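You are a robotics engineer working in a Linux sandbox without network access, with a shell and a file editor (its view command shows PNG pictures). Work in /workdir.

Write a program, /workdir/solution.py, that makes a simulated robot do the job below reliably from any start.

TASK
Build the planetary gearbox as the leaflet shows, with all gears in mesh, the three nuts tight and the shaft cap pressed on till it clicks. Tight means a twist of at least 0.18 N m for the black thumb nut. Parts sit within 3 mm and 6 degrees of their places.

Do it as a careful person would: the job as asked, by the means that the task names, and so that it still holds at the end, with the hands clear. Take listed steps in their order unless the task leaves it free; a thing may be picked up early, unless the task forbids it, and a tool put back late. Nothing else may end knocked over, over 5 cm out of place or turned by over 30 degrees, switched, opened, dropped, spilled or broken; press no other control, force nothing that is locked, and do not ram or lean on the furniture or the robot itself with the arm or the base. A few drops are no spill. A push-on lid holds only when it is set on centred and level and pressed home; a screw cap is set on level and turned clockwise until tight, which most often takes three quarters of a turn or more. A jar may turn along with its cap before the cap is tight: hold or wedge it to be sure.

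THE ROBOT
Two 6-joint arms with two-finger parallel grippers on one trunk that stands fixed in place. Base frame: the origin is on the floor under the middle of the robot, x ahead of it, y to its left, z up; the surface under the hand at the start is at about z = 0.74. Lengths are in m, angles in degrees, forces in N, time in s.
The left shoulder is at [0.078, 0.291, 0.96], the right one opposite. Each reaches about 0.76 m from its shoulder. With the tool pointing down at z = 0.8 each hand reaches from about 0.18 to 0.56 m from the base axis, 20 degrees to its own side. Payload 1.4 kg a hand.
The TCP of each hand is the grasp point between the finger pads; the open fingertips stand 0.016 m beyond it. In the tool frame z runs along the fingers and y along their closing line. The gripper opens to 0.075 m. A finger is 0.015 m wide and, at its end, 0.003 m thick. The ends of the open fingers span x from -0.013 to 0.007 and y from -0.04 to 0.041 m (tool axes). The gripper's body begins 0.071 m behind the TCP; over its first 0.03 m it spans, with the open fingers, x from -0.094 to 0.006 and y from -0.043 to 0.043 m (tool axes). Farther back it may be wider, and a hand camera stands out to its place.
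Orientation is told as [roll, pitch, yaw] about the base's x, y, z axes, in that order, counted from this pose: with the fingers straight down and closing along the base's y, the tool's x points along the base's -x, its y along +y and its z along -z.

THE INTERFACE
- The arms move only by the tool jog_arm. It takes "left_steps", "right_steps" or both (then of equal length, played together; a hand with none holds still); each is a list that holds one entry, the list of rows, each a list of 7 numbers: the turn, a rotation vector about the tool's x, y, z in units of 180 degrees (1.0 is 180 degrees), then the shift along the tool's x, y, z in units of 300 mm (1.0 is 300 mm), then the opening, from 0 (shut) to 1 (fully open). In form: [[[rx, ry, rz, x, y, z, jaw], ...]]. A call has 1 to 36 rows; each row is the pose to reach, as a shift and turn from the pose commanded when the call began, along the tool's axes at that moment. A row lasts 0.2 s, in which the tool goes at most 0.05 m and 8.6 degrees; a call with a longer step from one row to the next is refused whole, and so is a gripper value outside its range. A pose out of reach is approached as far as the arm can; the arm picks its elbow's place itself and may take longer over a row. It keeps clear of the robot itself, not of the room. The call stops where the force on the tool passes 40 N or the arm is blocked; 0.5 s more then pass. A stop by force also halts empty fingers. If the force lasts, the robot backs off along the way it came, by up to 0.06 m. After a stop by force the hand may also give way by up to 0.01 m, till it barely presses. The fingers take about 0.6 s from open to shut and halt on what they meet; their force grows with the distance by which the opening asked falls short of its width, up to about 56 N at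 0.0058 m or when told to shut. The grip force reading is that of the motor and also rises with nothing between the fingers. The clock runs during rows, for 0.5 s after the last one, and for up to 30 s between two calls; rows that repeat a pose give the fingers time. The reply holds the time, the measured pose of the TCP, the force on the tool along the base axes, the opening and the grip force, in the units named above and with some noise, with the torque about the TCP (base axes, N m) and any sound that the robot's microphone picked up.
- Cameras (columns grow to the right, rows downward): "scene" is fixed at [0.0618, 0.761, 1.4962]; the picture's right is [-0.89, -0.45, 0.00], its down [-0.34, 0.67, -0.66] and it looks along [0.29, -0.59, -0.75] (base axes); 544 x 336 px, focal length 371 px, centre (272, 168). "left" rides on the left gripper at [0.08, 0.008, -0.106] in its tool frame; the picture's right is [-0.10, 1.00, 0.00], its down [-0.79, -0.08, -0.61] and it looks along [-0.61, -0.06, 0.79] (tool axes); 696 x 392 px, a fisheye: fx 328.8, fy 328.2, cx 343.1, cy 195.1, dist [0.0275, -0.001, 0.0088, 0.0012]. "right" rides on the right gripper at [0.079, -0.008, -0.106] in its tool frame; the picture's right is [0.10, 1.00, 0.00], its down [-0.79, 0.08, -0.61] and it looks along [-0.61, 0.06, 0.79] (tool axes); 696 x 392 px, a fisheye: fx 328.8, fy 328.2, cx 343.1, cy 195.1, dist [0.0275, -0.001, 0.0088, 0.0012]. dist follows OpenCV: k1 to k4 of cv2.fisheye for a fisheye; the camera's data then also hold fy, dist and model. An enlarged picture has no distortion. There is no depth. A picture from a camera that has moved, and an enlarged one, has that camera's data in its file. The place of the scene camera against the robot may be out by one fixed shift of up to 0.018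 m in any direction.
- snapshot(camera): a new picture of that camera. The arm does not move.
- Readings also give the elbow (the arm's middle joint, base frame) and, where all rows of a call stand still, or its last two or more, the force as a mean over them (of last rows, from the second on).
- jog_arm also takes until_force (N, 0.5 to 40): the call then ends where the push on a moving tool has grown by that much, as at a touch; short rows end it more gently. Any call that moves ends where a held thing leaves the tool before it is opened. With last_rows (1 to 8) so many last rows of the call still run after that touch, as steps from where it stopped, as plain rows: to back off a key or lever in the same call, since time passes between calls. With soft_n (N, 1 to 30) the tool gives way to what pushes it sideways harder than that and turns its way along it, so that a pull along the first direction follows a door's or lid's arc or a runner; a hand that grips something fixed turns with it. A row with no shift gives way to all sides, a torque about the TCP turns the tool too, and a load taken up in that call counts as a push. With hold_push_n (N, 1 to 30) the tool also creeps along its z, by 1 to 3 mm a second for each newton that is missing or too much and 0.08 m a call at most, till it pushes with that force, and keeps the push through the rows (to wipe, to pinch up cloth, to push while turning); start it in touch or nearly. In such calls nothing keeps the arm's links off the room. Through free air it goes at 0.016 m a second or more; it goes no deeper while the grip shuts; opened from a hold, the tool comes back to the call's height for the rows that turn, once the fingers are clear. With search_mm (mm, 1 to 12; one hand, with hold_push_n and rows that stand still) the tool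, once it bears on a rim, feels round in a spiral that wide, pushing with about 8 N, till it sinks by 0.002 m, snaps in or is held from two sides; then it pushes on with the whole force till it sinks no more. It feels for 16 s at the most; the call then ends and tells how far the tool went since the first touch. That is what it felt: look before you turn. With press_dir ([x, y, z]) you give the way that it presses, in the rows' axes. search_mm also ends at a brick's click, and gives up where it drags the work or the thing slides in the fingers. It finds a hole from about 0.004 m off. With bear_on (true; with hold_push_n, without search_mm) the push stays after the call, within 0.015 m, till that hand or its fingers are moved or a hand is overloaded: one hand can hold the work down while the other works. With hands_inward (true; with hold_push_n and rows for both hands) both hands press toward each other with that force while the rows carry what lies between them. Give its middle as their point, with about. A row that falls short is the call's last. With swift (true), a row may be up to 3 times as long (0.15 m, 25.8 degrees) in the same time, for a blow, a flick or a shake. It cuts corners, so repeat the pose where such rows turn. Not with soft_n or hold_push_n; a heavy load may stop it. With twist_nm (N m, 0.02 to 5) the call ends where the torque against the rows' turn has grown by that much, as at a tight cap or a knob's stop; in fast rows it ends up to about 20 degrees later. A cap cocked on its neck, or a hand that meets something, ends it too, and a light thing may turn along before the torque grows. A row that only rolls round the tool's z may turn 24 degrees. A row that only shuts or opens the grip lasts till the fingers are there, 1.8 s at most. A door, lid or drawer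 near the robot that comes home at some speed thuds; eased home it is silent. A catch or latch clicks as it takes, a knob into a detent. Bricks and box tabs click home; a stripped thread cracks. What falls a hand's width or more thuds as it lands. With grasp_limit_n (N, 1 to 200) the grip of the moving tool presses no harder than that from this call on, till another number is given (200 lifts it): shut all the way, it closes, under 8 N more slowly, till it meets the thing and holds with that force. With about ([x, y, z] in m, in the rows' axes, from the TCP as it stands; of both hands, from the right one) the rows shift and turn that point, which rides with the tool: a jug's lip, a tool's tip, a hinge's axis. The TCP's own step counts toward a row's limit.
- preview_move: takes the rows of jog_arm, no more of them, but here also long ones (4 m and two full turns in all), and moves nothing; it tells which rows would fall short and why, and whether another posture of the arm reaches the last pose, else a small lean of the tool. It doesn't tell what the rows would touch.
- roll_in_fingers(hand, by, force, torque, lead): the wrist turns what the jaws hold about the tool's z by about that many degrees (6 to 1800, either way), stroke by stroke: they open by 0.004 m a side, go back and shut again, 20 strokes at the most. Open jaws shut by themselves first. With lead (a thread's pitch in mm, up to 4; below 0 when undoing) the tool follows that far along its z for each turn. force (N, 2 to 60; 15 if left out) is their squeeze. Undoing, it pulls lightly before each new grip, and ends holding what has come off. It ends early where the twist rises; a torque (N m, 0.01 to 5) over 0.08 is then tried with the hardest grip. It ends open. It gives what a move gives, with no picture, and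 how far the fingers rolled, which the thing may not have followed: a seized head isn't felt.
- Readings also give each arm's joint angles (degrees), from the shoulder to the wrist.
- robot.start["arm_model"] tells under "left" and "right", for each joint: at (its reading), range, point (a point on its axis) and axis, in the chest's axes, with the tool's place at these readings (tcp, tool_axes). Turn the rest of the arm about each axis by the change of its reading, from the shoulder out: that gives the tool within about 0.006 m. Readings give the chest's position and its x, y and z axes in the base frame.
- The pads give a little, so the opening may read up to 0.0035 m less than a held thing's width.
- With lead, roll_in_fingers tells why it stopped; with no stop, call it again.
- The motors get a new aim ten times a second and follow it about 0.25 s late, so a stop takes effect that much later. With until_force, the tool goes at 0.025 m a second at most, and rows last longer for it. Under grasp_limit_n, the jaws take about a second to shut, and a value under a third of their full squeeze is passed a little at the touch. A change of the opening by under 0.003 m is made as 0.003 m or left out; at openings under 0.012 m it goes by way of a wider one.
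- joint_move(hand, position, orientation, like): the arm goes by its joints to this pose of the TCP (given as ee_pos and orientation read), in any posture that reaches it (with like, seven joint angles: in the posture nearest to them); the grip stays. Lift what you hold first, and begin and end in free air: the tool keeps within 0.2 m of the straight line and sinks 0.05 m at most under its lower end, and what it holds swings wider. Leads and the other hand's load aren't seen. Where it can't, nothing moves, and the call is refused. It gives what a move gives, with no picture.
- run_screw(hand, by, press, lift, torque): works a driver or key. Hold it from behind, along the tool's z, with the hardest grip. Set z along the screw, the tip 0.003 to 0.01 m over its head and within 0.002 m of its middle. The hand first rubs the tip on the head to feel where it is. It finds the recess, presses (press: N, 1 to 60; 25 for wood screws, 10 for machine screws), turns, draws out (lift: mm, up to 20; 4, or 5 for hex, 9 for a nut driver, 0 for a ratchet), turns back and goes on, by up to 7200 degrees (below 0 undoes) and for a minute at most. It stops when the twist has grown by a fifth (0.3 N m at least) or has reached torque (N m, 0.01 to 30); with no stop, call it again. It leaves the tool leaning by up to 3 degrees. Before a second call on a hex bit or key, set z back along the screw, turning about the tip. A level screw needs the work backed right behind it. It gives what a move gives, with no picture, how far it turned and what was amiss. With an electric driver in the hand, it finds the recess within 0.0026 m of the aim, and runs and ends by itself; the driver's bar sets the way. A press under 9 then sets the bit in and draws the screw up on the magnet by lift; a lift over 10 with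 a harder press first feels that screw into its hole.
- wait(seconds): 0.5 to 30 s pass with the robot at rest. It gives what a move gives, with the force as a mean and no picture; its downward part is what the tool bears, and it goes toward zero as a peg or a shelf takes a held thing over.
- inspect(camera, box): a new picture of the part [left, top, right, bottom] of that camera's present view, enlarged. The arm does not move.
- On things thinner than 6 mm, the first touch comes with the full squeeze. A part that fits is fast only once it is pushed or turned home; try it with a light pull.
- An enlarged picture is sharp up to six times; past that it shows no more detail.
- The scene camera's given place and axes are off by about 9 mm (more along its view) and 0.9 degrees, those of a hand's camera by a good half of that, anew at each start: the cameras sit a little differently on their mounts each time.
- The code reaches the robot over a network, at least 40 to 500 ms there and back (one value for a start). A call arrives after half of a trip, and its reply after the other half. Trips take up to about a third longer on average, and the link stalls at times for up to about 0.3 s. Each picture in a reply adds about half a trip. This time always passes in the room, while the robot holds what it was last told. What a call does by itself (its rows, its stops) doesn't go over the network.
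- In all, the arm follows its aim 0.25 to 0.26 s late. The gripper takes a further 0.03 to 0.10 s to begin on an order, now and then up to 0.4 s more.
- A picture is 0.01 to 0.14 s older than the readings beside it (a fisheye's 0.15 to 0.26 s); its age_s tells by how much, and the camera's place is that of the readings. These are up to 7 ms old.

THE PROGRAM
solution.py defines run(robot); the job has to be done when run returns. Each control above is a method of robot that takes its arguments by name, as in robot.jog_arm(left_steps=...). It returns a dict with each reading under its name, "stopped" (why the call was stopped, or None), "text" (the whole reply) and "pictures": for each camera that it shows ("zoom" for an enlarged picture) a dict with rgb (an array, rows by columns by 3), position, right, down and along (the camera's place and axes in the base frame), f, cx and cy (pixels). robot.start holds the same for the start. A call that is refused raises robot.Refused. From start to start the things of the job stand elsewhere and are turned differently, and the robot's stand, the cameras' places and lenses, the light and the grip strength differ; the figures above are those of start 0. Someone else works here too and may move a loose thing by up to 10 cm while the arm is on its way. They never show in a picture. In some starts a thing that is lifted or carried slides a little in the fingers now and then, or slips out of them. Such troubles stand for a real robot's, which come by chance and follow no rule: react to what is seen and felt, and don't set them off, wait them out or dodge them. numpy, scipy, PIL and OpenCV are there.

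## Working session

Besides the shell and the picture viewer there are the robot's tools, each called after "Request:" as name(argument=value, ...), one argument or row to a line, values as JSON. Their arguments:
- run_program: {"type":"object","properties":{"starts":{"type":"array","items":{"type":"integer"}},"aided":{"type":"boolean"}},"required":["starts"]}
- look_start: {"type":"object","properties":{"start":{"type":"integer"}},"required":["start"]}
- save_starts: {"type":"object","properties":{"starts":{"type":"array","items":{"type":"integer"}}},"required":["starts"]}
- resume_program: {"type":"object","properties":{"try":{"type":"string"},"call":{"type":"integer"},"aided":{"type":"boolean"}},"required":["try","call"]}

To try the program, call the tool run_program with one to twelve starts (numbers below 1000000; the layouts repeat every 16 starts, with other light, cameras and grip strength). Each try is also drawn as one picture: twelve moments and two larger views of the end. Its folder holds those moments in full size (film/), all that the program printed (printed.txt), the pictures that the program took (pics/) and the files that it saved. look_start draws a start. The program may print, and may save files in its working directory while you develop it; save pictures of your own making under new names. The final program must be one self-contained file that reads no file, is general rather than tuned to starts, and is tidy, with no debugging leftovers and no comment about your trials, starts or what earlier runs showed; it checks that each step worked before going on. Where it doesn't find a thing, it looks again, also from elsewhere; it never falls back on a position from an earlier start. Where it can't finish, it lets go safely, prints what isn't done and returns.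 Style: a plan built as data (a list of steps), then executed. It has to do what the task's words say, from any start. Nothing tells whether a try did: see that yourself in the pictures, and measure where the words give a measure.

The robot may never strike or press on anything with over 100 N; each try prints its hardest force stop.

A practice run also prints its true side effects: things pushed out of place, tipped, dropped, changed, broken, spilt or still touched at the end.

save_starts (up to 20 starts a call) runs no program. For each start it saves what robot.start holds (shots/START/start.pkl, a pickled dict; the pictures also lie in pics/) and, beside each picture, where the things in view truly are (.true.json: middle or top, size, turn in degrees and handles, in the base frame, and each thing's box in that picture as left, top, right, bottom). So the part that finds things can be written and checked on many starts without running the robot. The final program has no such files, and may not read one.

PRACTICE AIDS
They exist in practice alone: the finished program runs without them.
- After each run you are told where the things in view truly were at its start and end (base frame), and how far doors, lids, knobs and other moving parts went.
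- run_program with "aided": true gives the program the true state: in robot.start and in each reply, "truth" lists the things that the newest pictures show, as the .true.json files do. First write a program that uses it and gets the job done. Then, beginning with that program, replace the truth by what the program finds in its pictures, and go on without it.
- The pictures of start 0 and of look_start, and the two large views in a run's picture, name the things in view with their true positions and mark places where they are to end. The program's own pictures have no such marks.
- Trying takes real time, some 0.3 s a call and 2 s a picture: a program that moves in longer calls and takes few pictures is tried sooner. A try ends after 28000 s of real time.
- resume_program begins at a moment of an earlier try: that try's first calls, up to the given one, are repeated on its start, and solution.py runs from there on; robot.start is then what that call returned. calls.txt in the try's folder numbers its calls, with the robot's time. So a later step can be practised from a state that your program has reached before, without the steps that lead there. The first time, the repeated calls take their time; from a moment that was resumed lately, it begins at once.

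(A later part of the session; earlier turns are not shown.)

```bash
cd /workdir && cat src/h_scene.py src/i_ways.py hooks.py m_dev.py m_x.py cfg.py f1.py
```

```text
# ------------------------------------------------------------------ finding the parts and keeping track of them

GOOD_FIT, SURE_FIT = 0.5, 0.67
SAFE = TABLE + 150
SIZE_ERROR = 0.12
UNKNOWN_PLACE = [8, 8, 2.5, 0.2, 0.2, 60]
HOME_SPOTS = {"left": (400, 400), "right": (400, -200)}
SEARCH_SPOTS = [(440, 110), (540, -180), (520, 420), (320, -280), (320, 480), (320, 230), (320, -40), (640, -220), (580, 200),
                (480, -420), (600, -30), (460, 600)]
CALIBRATION_VIEWS = [(-70, 0, -10), (-30, 15, 15), (30, -15, 15), (70, 0, -10)]  # turn, bank, least tilt


class Trouble(Exception):
    """A step didn't go as meant."""


class Scene:
    """The two arms, the parts that have been found, and those that are still missing."""

    def __init__(self, robot, kinds):
        self.belief = Belief()
        self.left, self.right = self.arms = [Arm(robot, side, self.belief) for side in ("left", "right")]
        self.bodies, self.missing = [], [Body(self.belief, kind) for kind in kinds]
        self.base = next(body for body in self.missing if body.kind == "base")
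        self.sizes = {kind: self.belief.add([SIZE_ERROR])[0] for kind in SHAPES}
        self.working = None

    def use(self, arm):
        """Gets the other arm out of the way."""
        if arm is not self.working:
            self.park(self.right if arm is self.left else self.left)
            self.working = arm
        return arm

    def park(self, arm):
        self.travel(arm, pose((270, 440 * arm.sign, TABLE + 225), attitude(30 * arm.sign, 0)))

    def travel(self, arm, end, level=SAFE, **options):
        """Goes up to a safe level, across, and down to a pose."""
        start = arm.at()
        ends = [shifted(tool, UP * max(level - tool[2, 3], 0)) for tool in (start, end)]
        if arm.move(*ends, end, stride=30 if arm.load else 42, **options)["stopped"]:
            raise Trouble("the arm was stopped on its way")

    def vantage(self, arm, point, distance, turn=0.0, bank=0.0, least_tilt=-10):
        """A pose at a safe height from which the camera sees a point clear of the fingers."""
        for tilt, farther in itertools.product(range(least_tilt, 50, 5), (0, 40, 80)):
            axes = attitude(arm.bearing(point) + turn, tilt, bank)
            tool = pose(point - axes @ ((distance + farther) * np.array([-0.33, 0, 0.944]) + arm.mount[:3, 3]), axes)
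            if tool[2, 3] >= SAFE and arm.ease(tool) > 3:
                return tool
        return None

    def in_the_way(self, arm, body):
        """All that may hide a body from an arm's camera."""
        here = body.at()[:3, 3]
        others = [(other.shape, other.at()) for other in self.bodies if other is not body]
        return [(shape, at) for shape, at in others if norm(at[:2, 3] - here[:2]) < 130] + hand_blocks(arm.at(), arm.gap)

    def apparent(self, arm, body):
        """A body's pose as a camera sees it: one that looks a little too small seems farther off."""
        at = body.at()
        ray = apply(at, UP * body.shape.height / 2) - arm.camera()[:3, 3]
        return shifted(at, ray * self.belief.mean[self.sizes[body.kind]] / body.shape.radius)

    def sight(self, arm, view, body):
        """Fits a body in a view. Returns the fit and a function that takes it into the belief."""
        view.camera, expected = arm.camera(), self.apparent(arm, body)
        slopes = self.belief.slopes(lambda: inverse(arm.camera()) @ self.apparent(arm, body),
                                    [*arm.slots(), *arm.mount_error, *body.slots(), self.sizes[body.kind]])
        ray = apply(inverse(expected), view.camera[:3, 3])
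        before = slopes @ self.belief.spread @ slopes.T + spread_of(0.12, 0.05 + 4 / body.shape.radius)
        before[:3, :3] += np.outer(ray, ray) * (0.07 / body.shape.radius) ** 2
        fit = best_fit(view, body.shape, expected, before, self.in_the_way(arm, body))
        return fit, lambda: self.belief.absorb(slopes, before, difference(fit.at, expected), fit.spread)

    def observe(self, arm, view, body):
        """Whether a body is seen about where it is believed to be; if so, the belief is sharpened."""
        fit, take = self.sight(arm, view, body)
        if fit.score >= GOOD_FIT:
            take()
        return fit.score >= GOOD_FIT

    def track(self, arm, view, body, drift):
        """Like observe, for a body that may have moved by about drift since it was last seen."""
        fit, take = self.sight(arm, view, body)
        if fit.score < SURE_FIT:
            spread = self.belief.spread.copy()
            self.belief.loosen(body.slot, drift)
            moved, take_moved = self.sight(arm, view, body)
            if moved.score > max(fit.score + 0.05, GOOD_FIT):
                fit, take = moved, take_moved
            else:
                self.belief.spread = spread
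        if fit.score >= GOOD_FIT:
            take()
        return fit.score >= GOOD_FIT

    def lose(self, body):
        self.bodies.remove(body)
        self.missing.append(body)

    def view_of(self, arm, body, extra=15):
        return arm.look(apply(body.at(), UP * body.shape.height / 3), max(body.shape.radius, body.shape.height / 2) + extra)

    def visit(self, arm, body, distance=260):
        """Goes to look at a body."""
        tool = self.vantage(self.use(arm), body.at()[:3, 3], distance)
        if tool is not None:
            self.travel(arm, tool, rest=2)
        return tool is not None and self.observe(arm, self.view_of(arm, body, 30), body)

    def find_fingers(self, arm):
        """Learns how the camera sits from where it sees the open fingertips."""
        view = arm.look(apply(arm.at(), (0, 0, 8)), 52)
        slopes = self.belief.slopes(lambda: inverse(arm.camera()) @ arm.at(), arm.mount_error)
        before = slopes @ self.belief.spread @ slopes.T + spread_of((0.5, 0.3, 0.5), 0.8)
        tips = Fingertips(arm.gap)
        fit = max((refine(view, tips, at, arm.at(), before, reach=2.5) for at in search(view, tips, arm.at(), 20, depth=18)),
                  key=lambda fit: fit.score)
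        if fit.score >= GOOD_FIT:
            self.belief.absorb(slopes, before, difference(fit.at, arm.at()), fit.spread)

    def calibrate(self, arm, point):
        """Learns an arm's errors by looking at the largest part near a point from all sides."""
        near = [body for body in self.bodies if norm(body.at()[:2, 3] - point) < 230]
        for body in sorted(near, key=lambda body: norm(body.at()[:2, 3] - point) - 5 * body.shape.radius)[:1]:
            for turn, bank, tilt in CALIBRATION_VIEWS:
                tool = self.vantage(arm, body.at()[:3, 3], 290, turn, bank, tilt)
                if tool is not None:
                    self.travel(arm, tool, rest=2)
                    view = self.view_of(arm, body, 60)
                    for other in [body, *sorted(set(near) - {body}, key=lambda other: -other.shape.radius)]:
                        if view.inside(view.project(other.at()[:3, 3]), 50):
                            self.observe(arm, view, other)

    def discover(self, arm, spot, kinds=SHAPES):
        """Looks down on a spot of the table and takes in the missing parts round it."""
        spot = np.r_[spot, TABLE]
        tool = self.vantage(self.use(arm), spot, 350, -0.7 * arm.bearing(spot), least_tilt=10)
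        if tool is None:
            return
        self.travel(arm, tool, rest=2)
        for colour, width, seen in sorted(Overview(arm).spots(), key=lambda found: -found[1]):
            point, eye = apply(arm.camera(), seen), arm.camera()[:3, 3]
            wanted = {body.kind: body for body in self.missing if body.kind in kinds and body.shape.colour == colour
                      and body.shape.radius < width < 2.2 * body.shape.radius + body.shape.height + 8}
            if wanted and norm(point - spot) < 240 and not any(self.shows_at(body, colour, point, eye) for body in self.bodies):
                self.identify(arm, point, list(wanted.values()))

    @staticmethod
    def shows_at(body, colour, point, eye):
        """Whether a known body accounts for a patch of colour."""
        ray = (eye - point) / (eye - point)[2]
        heights = body.at()[2, 3] + np.linspace(0, body.shape.height, 5) - point[2]
        miss = norm((point + np.outer(heights, ray) - body.at()[:3, 3])[:, :2]).min()
        return miss < (0.5 * body.shape.radius + 12 if colour == body.shape.colour else body.shape.radius)

    def identify(self, arm, point, wanted):
        """Looks closer at a patch of colour and takes it for the wanted part that fits it best, if any does."""
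        view = arm.look(point, max(body.shape.radius + body.shape.height / 3 for body in wanted) + 25)
        trials = []
        for body in wanted:
            middle = view.on_level(view.project(point), TABLE + 2 + min(body.shape.height / 2, 0.3 * body.shape.radius + 12))
            body.attach(None, upright((*middle[:2], TABLE + 2.5)), UNKNOWN_PLACE)
            trials.append((*self.sight(arm, view, body), body))
        fit, _, body = max(trials, key=lambda trial: trial[0].score)
        if fit.score >= GOOD_FIT + 0.05 and fit.count > 0.55 * len(Outline(view, body.shape, fit.at).points):
            body.attach(None, upright((*fit.at[:2, 3], TABLE + 2.5), yaw_of(fit.at)), [20, 20, 2.5, 0.2, 0.2, 5])
            if self.observe(arm, view, body):
                self.missing.remove(body)
                self.bodies.append(body)

    def arm_for(self, point):
        return min(self.arms, key=lambda arm: norm(arm.shoulder[:2] - point[:2]))

    def look_for_missing(self, first=()):
        for spot in [*first, *SEARCH_SPOTS]:
            if self.missing:
                self.discover(self.arm_for(spot), spot)

    def survey(self):
        """Learns both arms' errors and finds the whole kit."""
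        for arm in (self.right, self.left):
            self.use(arm).set_opening(JAW)
            spot = HOME_SPOTS[arm.side]
            self.travel(arm, self.vantage(arm, np.r_[spot, TABLE], 350), rest=2)
            self.find_fingers(arm)
            self.discover(arm, spot, set(SHAPES) - {"base"})
            self.calibrate(arm, spot)
        for spot in SEARCH_SPOTS:
            if self.base in self.missing:
                self.discover(self.left, spot, ["base"])
        if self.base in self.missing:
            raise Trouble("the base wasn't found")
        for arm in self.arms:
            self.visit(arm, self.base, 300)
        self.look_for_missing()
# ------------------------------------------------------------------ choosing an arm, a grip and a way to the seat

NIP = np.array([0.5, 0.0, 12.5])
TILTS = (0, 10, 20, 28, 36, 44)
ROUND = range(0, 180, 15)
GRIPS = {  # where in the part, direction of closing, width, height of the fingertips
    "base": [((0, 0), a, 8, 92) for a in ROUND],
    "spacer": [((0, 0), a, 16, 2) for a in ROUND],
    "red carrier": [(polar(21, a), a + 90, 17, 2.5) for a in THIRDS],
    "yellow carrier": [(polar(21, a), a + 90, 17, 21) for a in THIRDS],
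    "ring": [(polar(51, a + b), a + b, 6, 13.5) for a in THIRDS for b in (30, 45, 60, 75, 90)],
    "planet": [((0, 0), a, 16, 11.5) for a in ROUND],
    "sun": [((0, 0), a, 18, 23) for a in ROUND],
    "bridge": [(polar(r, a), a + 90, 18, 1.8) for a in THIRDS for r in (30, 42)],
    "nut": [((0, 0), a, 26, 5) for a in ROUND],
    "crank": [((0, 0), a, 28, 2) for a in range(45, 136, 15)] + [((38, 0), a, 14, 16) for a in ROUND],
    "cap": [((0, 0), a, 18, 3.5) for a in ROUND],
}
OPEN_TO_TAKE, OPEN_TO_LEAVE = 15.0, 8.0


class Grip:
    """A way to hold a part: the tool's pose in the part's frame."""

    def __init__(self, xy, closing, width, tips, tilt):
        axes = attitude(closing - 90, tilt)
        depth = ((NIP - FINGER[0].corners) @ axes[2]).max()
        self.hold = pose(np.r_[xy, tips + depth] - axes @ NIP, axes)
        self.width, self.tips, self.tilt = width, tips, tilt


def grips_of(kind):
    return [Grip(xy, closing + flip, width, tips, tilt)
            for tilt in TILTS for xy, closing, width, tips in GRIPS[kind] for flip in (0, 180)]


class Seat:
    """Where a part is to go: a place in a host's frame, the yaws allowed there, and the top of what it slides onto."""

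    def __init__(self, host, place, yaws, entry):
        self.host, self.place, self.yaws, self.entry = host, place, yaws, entry

    def at(self, yaw, above=0.0):
        local = upright(self.place + above * UP, yaw)
        return self.host.at() @ local if self.host else local

    def depth(self):
        return self.entry - self.place[2]


class Room:
    """Rates poses of the hand among the things as they stand."""

    def __init__(self, bodies):
        self.points = np.vstack([apply(body.at(), body.shape.skin) for body in bodies])
        self.known = {}

    def rate(self, arm, tool, gap, most):
        """The strain of going down to a pose and the height at which the hand has to stop above it, at most `most`."""
        key = (arm.side, gap, *np.round(tool[:3].ravel(), 1))
            self.known[key] = np.inf, 0.0
            if arm.ease(tool) > 2:
                above = max(headroom(tool, gap, self.points, 2.0), TABLE - lowest_point(tool, gap))
                ease = min(arm.ease(shifted(tool, UP * rise)) for rise in (above, max(SAFE - tool[2, 3], 0)))
                if ease > 2:
                    self.known[key] = (max(22 - ease, 0) / 10) ** 2, above
        strain, above = self.known[key]
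        return (strain + above / 7 if above <= most else np.inf), above

    def landing(self, arm, hold, width, seat):
        """The cost, yaw and height of the best way to let a held part into a seat."""
        rated = [(self.rate(arm, seat.at(yaw) @ hold, width + OPEN_TO_LEAVE, max(seat.depth() - 6, 1.5)), yaw) for yaw in seat.yaws]
        return min((cost, yaw, above) for (cost, above), yaw in rated)


def best_way(arms, bodies, candidates, seats):
    """The cheapest choice of part, arm, grip and seat, led by its cost; None if there is none."""
    room, best = Room(bodies), None
    after = Room([body for body in bodies if body not in candidates])
    takings = []
    for body, arm in itertools.product(candidates, arms):
        at = body.at()
        for grip in grips_of(body.kind) if norm(at[:2, 3] - arm.shoulder[:2]) < 720 else ():
            cost = ((grip.tilt - 10) / 12) ** 2 + room.rate(arm, at @ grip.hold, grip.width + OPEN_TO_TAKE, 1.0)[0]
            takings.append((cost, body, arm, grip))
    for cost, body, arm, grip in sorted(takings, key=lambda taking: taking[0]):
        if cost == np.inf or (best and cost > best[0]):
            break
        for seat in seats:
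            total = cost + after.landing(arm, grip.hold, grip.width, seat)[0]
            if total < (best[0] if best else np.inf):
                best = total, body, arm, grip, seat
    return best
# ---- dev hooks (not part of the final program)
import os, pickle, sys, time, types, io
np.set_printoptions(precision=2, suppress=True, linewidth=170)
class DEV: calls=0; n=0; views=[]; log=None; t=0.0; keep=False
def dlog(*a):
    if DEV.log is None: DEV.log=open('dev.txt','w',buffering=1)
    print(f'[{DEV.calls} {DEV.t:.0f}s]',*a,file=DEV.log)
class Counting:
    def __init__(s,robot): s.r=robot; s.start=robot.start; s.Refused=robot.Refused
    def __getattr__(s,name):
        def call(**kw):
            DEV.calls+=1
            r=getattr(s.r,name)(**kw); DEV.t=r.get('time',DEV.t); DEV.last=r
            if name not in ('inspect','snapshot'):
                side=kw.get('hand') or ('left' if 'left_steps' in kw else 'right')
                opts={k:v for k,v in kw.items() if not k.endswith('_steps')}; rows=kw.get(side+'_steps',[[]])[0]
                extra=[l for l in r['text'].split('\n') if not l.startswith(('left','right','time','chest'))]
                dlog('  ',name,side,len(rows),opts or '',np.array(r[side+'_ee_pos'])*1000,r[side+'_orientation'],'F',r[side+'_contact_force'],'T',r[side+'_wrist_torque'],'gap %.1f'%(1000*r[side+'_finger_gap']),r[side+'_finger_force'],' | '.join(extra)[:300])
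            if 'truth' in r: DEV.truth=r['truth']
            return r
        return call
def overlay(view,shape,at,others,name):
    im=np.ascontiguousarray((255*(view.rgb[...,::-1]/255)**0.7).astype(np.uint8)); o=Outline(view,shape,at,others)
    for p,w in zip(o.pixels,o.weight): cv2.circle(im,tuple(int(v) for v in p*16),16,(0,255,0) if w>0.5 else (255,0,255),-1,cv2.LINE_AA,4)
    cv2.putText(im,name,(5,24),0,0.8,(255,255,255),2); os.makedirs('fits',exist_ok=True); cv2.imwrite('fits/'+name.replace(' ','_')+'.jpg',im,[1,80])
_sight=Scene.sight
def sight(self,arm,view,body):
    t=time.time(); exp=body.at(); fit,take=_sight(self,arm,view,body); DEV.n+=1
    name=f'{DEV.n:04d} c{DEV.calls} {body.kind} {fit.score:.2f}'
    dlog(f'fit {DEV.n}',arm.side[0],body.kind,f'score {fit.score:.2f} n {fit.count} d',difference(fit.at,exp),'at',fit.at[:3,3],f'yaw {yaw_of(fit.at):.1f} ({time.time()-t:.1f}s)')
    oth=self.in_the_way(arm,body); overlay(view,body.shape,fit.at,oth,name)
    if DEV.keep: DEV.views.append(dict(n=DEV.n,kind=body.kind,rgb=view.rgb.astype(np.uint8),f=view.f,c=view.centre,cam=view.camera,at=fit.at,exp=exp,tool=arm.at(),gap=arm.gap,score=fit.score))
    return fit,take
Scene.sight=sight
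_ff=Scene.find_fingers
def ff(self,arm):
    lk=arm.look; got=[]
    arm.look=lambda *a:(got.append(lk(*a)),got[-1])[1]
    _ff(self,arm); del arm.look; v=got[0]; v.camera=arm.camera(); overlay(v,Fingertips(arm.gap),arm.at(),(),f'0000 tips {arm.side}')
    dlog('mount',arm.side,self.belief.mean[arm.mount_error])
Scene.find_fingers=ff
def dump(scene):
    sd=np.sqrt(np.diag(scene.belief.spread))
    for a in scene.arms: dlog(a.side,'errors',scene.belief.mean[a.errors],'sd',sd[a.errors],'mount',scene.belief.mean[a.mount_error],sd[a.mount_error])
    for b in scene.bodies: dlog(' ',b.kind,b.at()[:3,3],'yaw %.1f'%yaw_of(b.at()),sd[b.slot])
    dlog('sizes',{k:round(float(scene.belief.mean[i]),2) for k,i in scene.sizes.items()})
    dlog('missing',[b.kind for b in scene.missing])
class Saver(pickle.Pickler):
    def persistent_id(s,o):
        if isinstance(o,Counting): return ('robot',)
        if isinstance(o,Shape) and any(v is o for v in SHAPES.values()): return ('shape',next(k for k,v in SHAPES.items() if v is o))
        if isinstance(o,type) and globals().get(o.__name__) is o and o.__module__==Scene.__module__: return ('class',o.__name__)
def save(obj,name):
    with open(name,'wb') as f: Saver(f).dump((obj,DEV.calls,DEV.n))
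def restore(name,robot):
    class U(pickle.Unpickler):
        def persistent_load(s,p): return robot if p[0]=='robot' else SHAPES[p[1]] if p[0]=='shape' else globals()[p[1]]
    obj,DEV.calls,DEV.n=U(open(name,'rb')).load(); return obj
_follow=Arm.follow
def follow(self,path,rest=1,**o):
    want=self.reading_for(path[-1]); r=_follow(self,path,rest,**o)
    dlog('     lag',self.reading[:3,3]-want[:3,3],rotvec(self.reading[:3,:3]@want[:3,:3].T)); return r
Arm.follow=follow
import traceback
def run(robot):
    robot=Counting(robot); DEV.keep=True
    cfg=dict(resume=None,stop=20,extra=None); exec(open('/workdir/cfg.py').read(),cfg)
    if cfg['resume']:
        shop=restore('/workdir/runs/'+cfg['resume'],robot)
        for a in shop.arms:
            if a.side+'_ee_pos' in robot.start: a.read(robot.start)
        if cfg.get('fix'): exec(open('/workdir/'+cfg['fix']).read(),globals()); fix(shop)
    else:
        shop=Fitter(robot,['base']+[k for k,n,_ in PLAN for _ in range(n)]); shop.survey(); dump(shop); shop.draw_base_near(); shop.k=0
    steps=[(k,f,n) for k,n,f in PLAN for _ in range(n)]
    fails=0
    while len(shop.seated)<cfg['stop'] and fails<3:
        k=len(shop.seated); kind,f,n=steps[k]; save(shop,f'state_{k:02d}_c{DEV.calls}.pkl'); dlog('STEP',k,kind)
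        seats=[s for s in f(shop) if not any(b.kind==kind and norm(b.at()[:3,3]-s.at(0)[:3,3])<9 for b in shop.seated)]
        try: shop.fit_part(kind,seats)
        except Trouble as e:
            print('TROUBLE',e); dlog('TROUBLE',e); fails+=1
            if not shop.missing: break
            shop.working.opening=JAW; shop.look_for_missing([b.at()[:2,3] for b in shop.missing])
    save(shop,f'state_{len(shop.seated):02d}_c{DEV.calls}.pkl')
    if cfg['extra']: exec(open('/workdir/'+cfg['extra']).read(),globals()); extra(shop,robot)
    dump(shop); pickle.dump([v for v in DEV.views if v['kind'] in cfg.get('keep',())],open('views.pkl','wb'))
    print('seated',len(shop.seated))
def run(robot):
    robot=Counting(robot)
    cfg={}; exec(open('/workdir/cfg.py').read(),cfg)
    state=restore('/workdir/runs/'+cfg['resume'],robot); shop=state[0] if isinstance(state,tuple) else state
    for a in shop.arms:
        if a.side+'_ee_pos' in robot.start: a.read(robot.start)
    exec(open('/workdir/'+cfg['extra']).read(),globals()); extra(state,robot)
resume='014_start16/state_15_c337.pkl'; stop=19; fix='f1.py'; keep=['nut']
def fix(shop):
    shop.__class__=Fitter
    shop.sizes={k:shop.belief.add([SIZE_ERROR])[0] for k in SHAPES}
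    for a in shop.arms: a.command=a.reading
    for b in list(shop.seated):
        if b.kind not in TURNING:
            p=b.local()[:3,3]; z={'spacer':14,'ring':24 if p[2]<40 else 52,'bridge':80}[b.kind]
            xy=min((polar(62,a) for a in THIRDS),key=lambda q:norm(q-p[:2])) if b.kind=='spacer' else (0,0)
            shop.base.shape=shop.base.shape.joined(b.shape,upright((*xy,z))); shop.bodies.remove(b)
    for b in shop.loose('nut'): b.attach(None,shifted(b.at(),UP*(744-b.at()[2,3])),[3,3,1,.2,.2,5])
```

```bash
cd /workdir && sed -n '/^\[413 /,$p' runs/022_start16/dev.txt | cut -c1-260 | head -90
```

```text
[413 764s]    jog_arm left 24 {'twist_nm': 0.3} [445.5 158.3 851.4] [2.9, -10.0, -103.4] F [1.8, -0.8, 2.6] T [0.07, 0.2, 0.06] gap 24.5 55.2 
[413 764s]      lag [ 0.7  -0.08  1.14] [-0.11  0.02  0.54]
[413 764s] stroke 12 turns 5.95 by 164.4 0 None 88.29843736297317
[414 764s]    jog_arm left 1  [446.  159.  851.2] [2.9, -10.1, -103.5] F [0.9, -0.1, 0.2] T [-0.02, 0.02, 0.06] gap 46.3 0.1 
[415 768s]    jog_arm left 13 {'swift': True} [444.4 156.6 851.1] [-2.6, -10.9, 61.7] F [0.4, 0.5, -0.2] T [-0.04, 0.0, 0.0] gap 46.3 0.0 
[415 768s]      lag [1.71 0.33 0.46] [-0.28 -0.04 -0.28]
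[416 769s]    jog_arm left 1  [444.1 157.6 850.8] [-2.4, -11.2, 61.6] F [-0.4, 0.1, 0.0] T [-0.02, -0.06, 0.02] gap 24.2 55.4 
[417 773s]    jog_arm left 24 {'twist_nm': 0.3} [444.3 156.5 850.9] [-0.8, -13.0, 5.9] F [1.5, 1.0, 0.6] T [-0.3, -0.01, -0.08] gap 24.2 56.3 stopped in row 10 (left hand): the torque grew by the amount asked; the commanded pose is now the measured one
[417 773s]      lag [ 0.32 -1.25  1.31] [ -5.38   0.73 109.13]
[417 773s] stroke 13 turns 6.10 by 55.9 0 stopped in row 10 (left hand): the torque grew by the amount asked; the commanded pose is now the measured one 87.84180982364653
[418 774s]    jog_arm left 1  [444.2 155.6 851.1] [-0.8, -13.0, 6.5] F [-0.1, 0.6, -1.1] T [-0.03, 0.01, -0.07] gap 46.3 0.1 
[419 776s]    jog_arm left 7 {'swift': True} [441.4 155.6 851.7] [-2.4, -10.8, 62.5] F [0.2, -0.8, 0.7] T [0.02, 0.01, -0.03] gap 46.3 0.2 
[419 776s]      lag [-1.17 -0.56  1.25] [-0.27  0.15  0.58]
[420 776s] fit 399 l base score 0.74 n 1121 d [ 1.34  0.91  0.17 -0.02 -0.06 -0.27] at [385.6  155.05 739.42] yaw 9.3 (0.4s)
[420 776s] fit 400 l nut score 0.81 n 238 d [ 0.12 -0.44  0.59  0.11  0.06 -8.62] at [445.66 164.09 827.46] yaw -50.1 (0.2s)
[421 777s]    jog_arm left 1  [442.6 155.2 851.8] [-2.7, -10.8, 63.0] F [0.1, -1.1, -0.2] T [0.19, 0.15, -0.01] gap 24.5 56.0 
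[422 782s]    jog_arm left 11 {'twist_nm': 0.42} [444.  155.8 851. ] [-2.8, -11.7, 42.6] F [2.0, -1.4, 4.8] T [0.0, 0.23, 0.37] gap 24.5 56.2 
[422 782s]      lag [ 0.6  -1.51  1.7 ] [-0.93 -0.31  3.22]
[422 782s] stroke 14 turns 6.16 by 19.2 1 None 87.80654818342454
[423 783s]    jog_arm left 1  [442.4 157.2 849.7] [-2.2, -11.8, 40.6] F [-0.3, 0.2, 0.6] T [-0.02, 0.06, 0.04] gap 46.3 0.1 
[424 784s]    jog_arm left 5 {'swift': True} [443.6 156.  850.6] [-2.6, -11.0, 62.6] F [-3.7, 1.3, 0.1] T [-0.02, 0.0, 0.03] gap 46.3 0.0 
[424 784s]      lag [ 0.17 -0.81 -0.06] [-0.23 -0.05  0.87]
[425 784s] fit 401 l base score 0.42 n 1121 d [ 1.16  1.25  0.53  0.02  0.   -1.4 ] at [385.79 155.84 739.78] yaw 7.9 (0.4s)
[425 784s] fit 402 l base score 0.76 n 1128 d [ 1.89  1.84  0.07 -0.06 -0.01 -2.9 ] at [386.42 156.54 739.32] yaw 6.4 (2.5s)
[425 784s] fit 403 l nut score 0.84 n 234 d [ 0.19 -0.53  0.63  0.1   0.15 -8.07] at [447.52 163.17 827.52] yaw -61.0 (0.2s)
[426 789s]    jog_arm left 1  [444.9 156.  850.5] [-2.9, -11.0, 62.8] F [-1.9, 0.3, 0.7] T [0.01, 0.2, 0.03] gap 24.5 56.1 
[427 790s]    jog_arm left 24 {'twist_nm': 0.3} [444.6 155.2 850.3] [-2.5, -11.0, 59.8] F [-4.1, 2.7, -0.4] T [-0.2, -0.41, -0.13] gap 24.5 56.2 stopped in row 3 (left hand): the torque grew by the amount asked; the commanded pose is now the measured one
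[427 790s]      lag [-2.15 -2.07  0.6 ] [ -7.7    1.42 165.83]
[427 790s] stroke 15 turns 6.15 by -1.0 0 stopped in row 3 (left hand): the torque grew by the amount asked; the commanded pose is now the measured one 87.8267918405447
[428 791s]    jog_arm left 1  [444.9 155.1 850.8] [-2.4, -11.0, 59.9] F [-2.9, 1.3, 0.3] T [0.01, -0.04, -0.07] gap 46.6 0.0 
[429 792s]    jog_arm left 4 {'swift': True} [445.5 155.8 851.1] [-2.4, -11.4, 59.6] F [0.0, 0.4, 1.9] T [-0.01, -0.02, 0.03] gap 46.6 0.1 
[429 792s]      lag [0.33 0.06 0.42] [ 0.11 -0.06  0.81]
[430 792s] fit 404 l base score 0.75 n 1070 d [-0.96 -1.41 -0.04 -0.02 -0.04  0.49] at [385.56 155.13 739.19] yaw 6.9 (0.3s)
[430 792s] fit 405 l nut score 0.85 n 233 d [ 0.12 -0.6   0.5   0.15  0.08 -1.06] at [446.8  162.76 827.49] yaw -61.7 (0.2s)
[431 794s]    jog_arm left 1  [445.2 156.2 851.1] [-2.3, -11.3, 59.6] F [1.5, -1.1, 2.3] T [0.02, -0.01, -0.01] gap 24.2 56.0 
[432 797s]    jog_arm left 11 {'twist_nm': 0.42} [444.3 152.5 850.7] [-2.3, -11.6, 39.8] F [3.1, -1.9, 2.9] T [0.08, 0.21, 0.46] gap 24.5 55.7 
[432 797s]      lag [ 0.23 -2.62  1.64] [-0.64  0.07  3.02]
[432 797s] stroke 16 turns 6.21 by 19.4 1 None 87.81458256155655
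[433 798s]    jog_arm left 1  [444.4 154.3 849.8] [-2.1, -11.8, 37.7] F [0.4, 0.4, 0.8] T [-0.04, 0.08, 0.03] gap 46.3 0.0 
[434 799s]    jog_arm left 5 {'swift': True} [445.5 153.1 850.7] [-2.6, -11.4, 59.7] F [0.5, 0.1, -1.1] T [-0.06, -0.01, 0.0] gap 46.3 0.2 
[434 799s]      lag [ 1.22 -1.8   0.22] [ 0.07 -0.26  0.45]
[435 801s]    jog_arm left 1  [444.8 154.1 850.4] [-2.6, -11.3, 59.7] F [-1.4, 0.9, 0.2] T [0.04, 0.03, 0.04] gap 24.7 56.3 
[436 802s]    jog_arm left 24 {'twist_nm': 0.3} [444.4 152.4 850.2] [-2.6, -11.3, 57.5] F [0.2, 0.3, 0.5] T [-0.04, -0.06, -0.18] gap 24.7 56.7 stopped in row 3 (left hand): the torque grew by the amount asked; the commanded pose is now the measured one
[436 802s]      lag [-1.33 -4.09  0.74] [ -7.8    1.24 163.08]
[436 802s] stroke 17 turns 6.21 by 1.8 0 stopped in row 3 (left hand): the torque grew by the amount asked; the commanded pose is now the measured one 87.76057463663344
[437 803s]    jog_arm left 1  [444.8 152.7 850.2] [-2.7, -11.2, 58.5] F [-0.9, -0.6, 0.6] T [0.01, -0.01, -0.05] gap 45.6 0.2 
[438 804s]    jog_arm left 4 {'swift': True} [443.9 155.1 849.5] [-2.5, -11.0, 60.4] F [1.9, -1.3, -0.1] T [-0.01, 0.04, -0.02] gap 45.6 0.1 
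[438 804s]      lag [-0.38  0.12 -0.98] [-0.24  0.03  1.17]
[439 804s] fit 406 l base score 0.21 n 1107 d [ 0.35  0.43  0.36 -0.   -0.04 -0.13] at [386.06 156.24 739.55] yaw 6.7 (0.3s)
[439 804s] fit 407 l base score 0.76 n 1156 d [ 0.07  6.4   0.16  0.02 -0.05 -8.58] at [385.07 162.13 739.36] yaw -1.7 (2.6s)
[439 804s] fit 408 l nut score 0.80 n 235 d [ 0.33 -0.48  0.73  0.1   0.22 -9.37] at [446.46 159.88 827.67] yaw -79.7 (0.2s)
[440 809s]    jog_arm left 1  [445.5 155.6 849.5] [-2.7, -11.3, 60.6] F [3.7, -2.6, -0.2] T [0.18, 0.3, 0.04] gap 24.7 56.0 
[441 814s]    jog_arm left 13 {'twist_nm': 0.42} [434.6 150.8 849. ] [-1.3, -10.1, 30.1] F [0.3, -1.9, 0.0] T [0.02, -0.2, 0.14] gap 24.7 55.9 
[441 814s]      lag [-9.02 -1.64 -0.3 ] [-0.9   2.07  2.07]
[441 814s] stroke 18 turns 6.27 by 20.3 1 None 87.8698400175283
[442 815s]    jog_arm left 1  [442.1 152.4 848.9] [-1.4, -12.1, 29.7] F [-1.7, 0.5, 0.5] T [-0.03, 0.07, 0.03] gap 45.6 0.1 
[443 817s]    jog_arm left 5 {'swift': True} [443.6 152.  850.9] [-2.2, -11.5, 51.7] F [-2.3, 0.9, 0.4] T [0.01, 0.03, 0.0] gap 45.6 0.0 
[443 817s]      lag [-0.16 -0.13  0.21] [-0.05  0.09  1.07]
[444 818s]    jog_arm left 1  [443.  155.5 850.8] [-1.6, -12.2, 51.9] F [0.7, 0.2, -0.1] T [0.06, 0.01, -0.01] gap 0.0 27.5 
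[444 818s] TROUBLE the grip on the nut missed
[444 818s] left errors [11.9   0.18 -0.1   0.17 -0.89  0.52  0.22  0.97  0.21  2.26  0.96 -0.38  0.68  0.79] sd [2.32 2.52 0.8  0.08 0.11 0.32 0.27 0.13 0.1  0.1  0.06 0.19 0.1  0.27] mount [ 5.16 -8.12 12.42 -0.39  0.35  0.01] [0.38 0.16 0.16 0.03 0.13 0.15]
[444 818s] right errors [-9.96 -3.07  0.96 -0.26 -0.94 -0.18 -0.09  1.24 -0.54 -2.44 -1.75  1.48  0.5   0.66] sd [2.62 2.57 1.15 0.14 0.16 0.32 0.27 0.23 0.18 0.16 0.12 0.29 0.18 0.39] mount [ 3.4  -5.27 -1.41 -0.21 -0.25  0.15] [0.59 0.34 0.28 0.08 0.19 0.23]
[444 818s]   crank [567.89 -63.29 741.62] yaw -147.9 [2.22 2.08 0.61 0.14 0.12 0.3 ]
[444 818s]   sun [384.98 162.09 791.38] yaw -39.9 [0.27 0.31 0.21 0.24 0.22 4.61]
[444 818s]   planet [368.81 186.83 791.44] yaw 13.6 [0.34 0.36 0.22 0.26 0.26 6.02]
[444 818s]   planet [371.83 135.07 791.28] yaw 137.1 [0.31 0.33 0.22 0.27 0.26 5.22]
[444 818s]   planet [415.06 161.97 763.21] yaw 55.8 [0.39 0.4  0.23 0.26 0.26 7.15]
[444 818s]   planet [369.92 136.02 763.03] yaw 147.7 [0.41 0.41 0.23 0.27 0.26 7.43]
[444 818s]   planet [370.17 188.08 763.12] yaw 28.1 [0.42 0.43 0.23 0.27 0.26 7.76]
[444 818s]   planet [415.4  163.98 791.41] yaw 75.1 [0.32 0.34 0.22 0.27 0.26 5.58]
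[444 818s]   nut [446.78 160.32 827.04] yaw -79.6 [0.17 0.17 0.32 0.18 0.18 0.81]
[444 818s]   nut [477.43 -61.12 744.  ] yaw -15.2 [3.  3.  1.  0.2 0.2 5. ]
[444 818s]   nut [ 405.52 -235.98  744.  ] yaw 15.0 [3.  3.  1.  0.2 0.2 5. ]
[444 818s]   yellow carrier [385.18 161.96 763.33] yaw 3.7 [0.28 0.28 0.08 0.07 0.07 5.2 ]
[444 818s]   red carrier [385.15 162.07 753.17] yaw 0.0 [0.37 0.37 0.09 0.09 0.08 7.14]
[444 818s]   base [384.99 162.14 739.27] yaw -1.7 [2.15 2.09 0.57 0.12 0.12 0.32]
[444 818s]   cap [584.55  49.42 740.88] yaw -10.5 [3.03 2.43 1.82 0.19 0.19 3.88]
[444 818s] sizes {'base': -0.06, 'spacer': 0.0, 'red carrier': 0.0, 'yellow carrier': 0.0, 'ring': 0.0, 'planet': 0.0, 'sun': 0.0, 'bridge': 0.0, 'nut': -0.05, 'crank': 0.0, 'cap': 0.0}
[444 818s] missing []
```

```bash
cd /workdir && grep jog_arm runs/022_start16/dev.txt | grep twist | cut -c1-220; echo; grep jog_arm runs/019_start16/dev.txt | grep twist | tail -12 | cut -c1-260; ls runs/022_start16 runs/022_start16/film
```

```text
[361 632s]    jog_arm left 24 {'twist_nm': 0.3} [443.6 154.8 856.9] [2.9, -10.7, -103.5] F [1.7, -1.6, 6.0] T [-0.06, -0.01, 0.05] gap 24.5 56.1 
[365 642s]    jog_arm left 24 {'twist_nm': 0.3} [443.3 156.  855.5] [2.9, -10.6, -103.7] F [-6.3, 2.1, -0.7] T [-0.1, -0.2, -0.02] gap 24.5 56.7 
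[369 653s]    jog_arm left 24 {'twist_nm': 0.3} [442.8 154.7 855.1] [2.9, -10.7, -103.4] F [-3.4, 1.3, 0.2] T [-0.25, -0.27, 0.06] gap 24.7 56.4 
[374 665s]    jog_arm left 24 {'twist_nm': 0.3} [443.7 156.5 854.8] [3.0, -10.4, -103.6] F [3.6, -1.4, 0.8] T [-0.02, -0.11, 0.01] gap 24.5 55.9 
[378 676s]    jog_arm left 24 {'twist_nm': 0.3} [443.8 157.1 853.8] [3.2, -10.1, -103.6] F [4.4, -2.6, 1.6] T [0.14, 0.27, 0.03] gap 24.5 56.1 
[382 686s]    jog_arm left 24 {'twist_nm': 0.3} [444.1 156.3 853.8] [3.0, -10.0, -103.3] F [1.4, -1.2, 1.5] T [-0.02, 0.15, 0.04] gap 24.7 56.1 
[387 698s]    jog_arm left 24 {'twist_nm': 0.3} [445.2 157.9 853.8] [3.0, -10.2, -103.2] F [5.1, -2.8, 0.1] T [0.01, 0.07, 0.1] gap 24.5 55.9 
[391 708s]    jog_arm left 24 {'twist_nm': 0.3} [444.6 157.4 852.5] [3.1, -10.1, -103.4] F [-1.6, 1.3, 2.1] T [-0.1, 0.17, 0.0] gap 24.2 56.1 
[395 718s]    jog_arm left 24 {'twist_nm': 0.3} [444.7 157.5 853.1] [2.9, -10.0, -103.5] F [-1.4, 0.7, 2.5] T [-0.25, -0.14, 0.03] gap 24.7 55.8 
[400 730s]    jog_arm left 24 {'twist_nm': 0.3} [445.4 158.3 852. ] [2.9, -9.8, -103.7] F [2.1, -0.4, 2.8] T [-0.2, -0.22, 0.03] gap 24.5 56.3 
[404 741s]    jog_arm left 24 {'twist_nm': 0.3} [445.  158.2 850.6] [3.4, -10.2, -103.8] F [5.5, -2.0, 2.2] T [0.09, 0.27, 0.06] gap 24.5 55.8 
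[408 752s]    jog_arm left 24 {'twist_nm': 0.3} [445.2 157.1 850.9] [3.0, -10.1, -103.5] F [-2.1, 1.7, 1.0] T [0.05, 0.19, 0.05] gap 24.7 56.0 
[413 764s]    jog_arm left 24 {'twist_nm': 0.3} [445.5 158.3 851.4] [2.9, -10.0, -103.4] F [1.8, -0.8, 2.6] T [0.07, 0.2, 0.06] gap 24.5 55.2 
[417 773s]    jog_arm left 24 {'twist_nm': 0.3} [444.3 156.5 850.9] [-0.8, -13.0, 5.9] F [1.5, 1.0, 0.6] T [-0.3, -0.01, -0.08] gap 24.2 56.3 stopped in row 10 (left hand): the torque grew by the amount asked; the comman
[422 782s]    jog_arm left 11 {'twist_nm': 0.42} [444.  155.8 851. ] [-2.8, -11.7, 42.6] F [2.0, -1.4, 4.8] T [0.0, 0.23, 0.37] gap 24.5 56.2 
[427 790s]    jog_arm left 24 {'twist_nm': 0.3} [444.6 155.2 850.3] [-2.5, -11.0, 59.8] F [-4.1, 2.7, -0.4] T [-0.2, -0.41, -0.13] gap 24.5 56.2 stopped in row 3 (left hand): the torque grew by the amount asked; the comm
[432 797s]    jog_arm left 11 {'twist_nm': 0.42} [444.3 152.5 850.7] [-2.3, -11.6, 39.8] F [3.1, -1.9, 2.9] T [0.08, 0.21, 0.46] gap 24.5 55.7 
[436 802s]    jog_arm left 24 {'twist_nm': 0.3} [444.4 152.4 850.2] [-2.6, -11.3, 57.5] F [0.2, 0.3, 0.5] T [-0.04, -0.06, -0.18] gap 24.7 56.7 stopped in row 3 (left hand): the torque grew by the amount asked; the comma
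[441 814s]    jog_arm left 13 {'twist_nm': 0.42} [434.6 150.8 849. ] [-1.3, -10.1, 30.1] F [0.3, -1.9, 0.0] T [0.02, -0.2, 0.14] gap 24.7 55.9 

[382 714s]    jog_arm left 22 {'twist_nm': 0.3} [443.8 156.3 860.1] [3.4, -20.0, -104.9] F [-3.1, 1.1, 0.2] T [0.0, -0.04, 0.06] gap 24.7 56.1 
[386 723s]    jog_arm left 22 {'twist_nm': 0.3} [443.5 155.1 860. ] [3.7, -20.2, -104.7] F [-2.4, 0.8, 0.0] T [-0.02, 0.19, 0.06] gap 24.5 55.7 
[390 734s]    jog_arm left 22 {'twist_nm': 0.3} [443.6 154.8 859.6] [3.4, -20.2, -105.0] F [-4.2, 1.0, 0.4] T [-0.19, -0.1, -0.02] gap 24.2 55.5 
[394 744s]    jog_arm left 22 {'twist_nm': 0.3} [444.3 155.7 858.3] [3.3, -20.0, -105.2] F [-5.7, 1.7, 0.5] T [0.0, -0.22, 0.04] gap 24.5 55.3 
[398 754s]    jog_arm left 22 {'twist_nm': 0.3} [443.7 155.7 858.8] [4.0, -20.1, -104.6] F [-2.5, 0.3, 0.0] T [0.0, 0.27, 0.01] gap 24.7 56.2 
[402 764s]    jog_arm left 22 {'twist_nm': 0.3} [444.3 155.2 858.3] [3.8, -20.1, -105.0] F [-1.8, 0.8, 0.6] T [-0.01, 0.19, 0.07] gap 24.2 55.5 
[406 774s]    jog_arm left 22 {'twist_nm': 0.3} [444.4 155.5 857.8] [3.8, -20.2, -105.0] F [-2.1, 0.7, -1.4] T [-0.04, 0.22, 0.05] gap 24.2 56.2 
[410 784s]    jog_arm left 22 {'twist_nm': 0.3} [444.3 155.7 857.4] [3.7, -20.1, -104.9] F [2.0, -0.4, 1.2] T [-0.09, 0.34, 0.0] gap 24.7 56.2 
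[414 797s]    jog_arm left 22 {'twist_nm': 0.3} [444.6 155.4 857.3] [3.6, -19.9, -103.9] F [0.7, -1.2, 2.0] T [0.04, 0.18, 0.2] gap 24.5 55.9 
[418 803s]    jog_arm left 22 {'twist_nm': 0.3} [441.1 153.  857.9] [-2.9, -21.3, 55.4] F [-4.1, 2.6, -0.3] T [0.03, -0.3, -0.1] gap 24.2 56.4 stopped in row 3 (left hand): the torque grew by the amount asked; the commanded pose is now the measured one
[426 811s]    jog_arm left 21 {'twist_nm': 0.3} [441.1 152.6 855.8] [-2.8, -20.7, 65.0] F [-0.7, 0.7, 1.9] T [-0.1, -0.05, -0.15] gap 24.2 56.1 stopped in row 3 (left hand): the torque grew by the amount asked; the commanded pose is now the measured one
[432 821s]    jog_arm left 21 {'twist_nm': 0.5} [443.3 151.8 857.5] [-3.3, -21.7, 43.0] F [-2.2, 1.2, -1.0] T [0.1, 0.08, -0.06] gap 24.5 56.1 stopped in row 10 (left hand): the torque grew by the amount asked; the commanded pose is now the measured one
runs/022_start16:
calls.txt
dev.txt
film
film.png
fits
pics
printed.txt
solution.py
state_15_c337.pkl
state_16_c444.pkl
views.pkl

runs/022_start16/film:
00_584s.png
01_616s.png
02_616s.png
03_653s.png
04_690s.png
05_690s.png
06_730s.png
07_730s.png
08_769s.png
09_814s.png
10_814s.png
11_818s.png
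```

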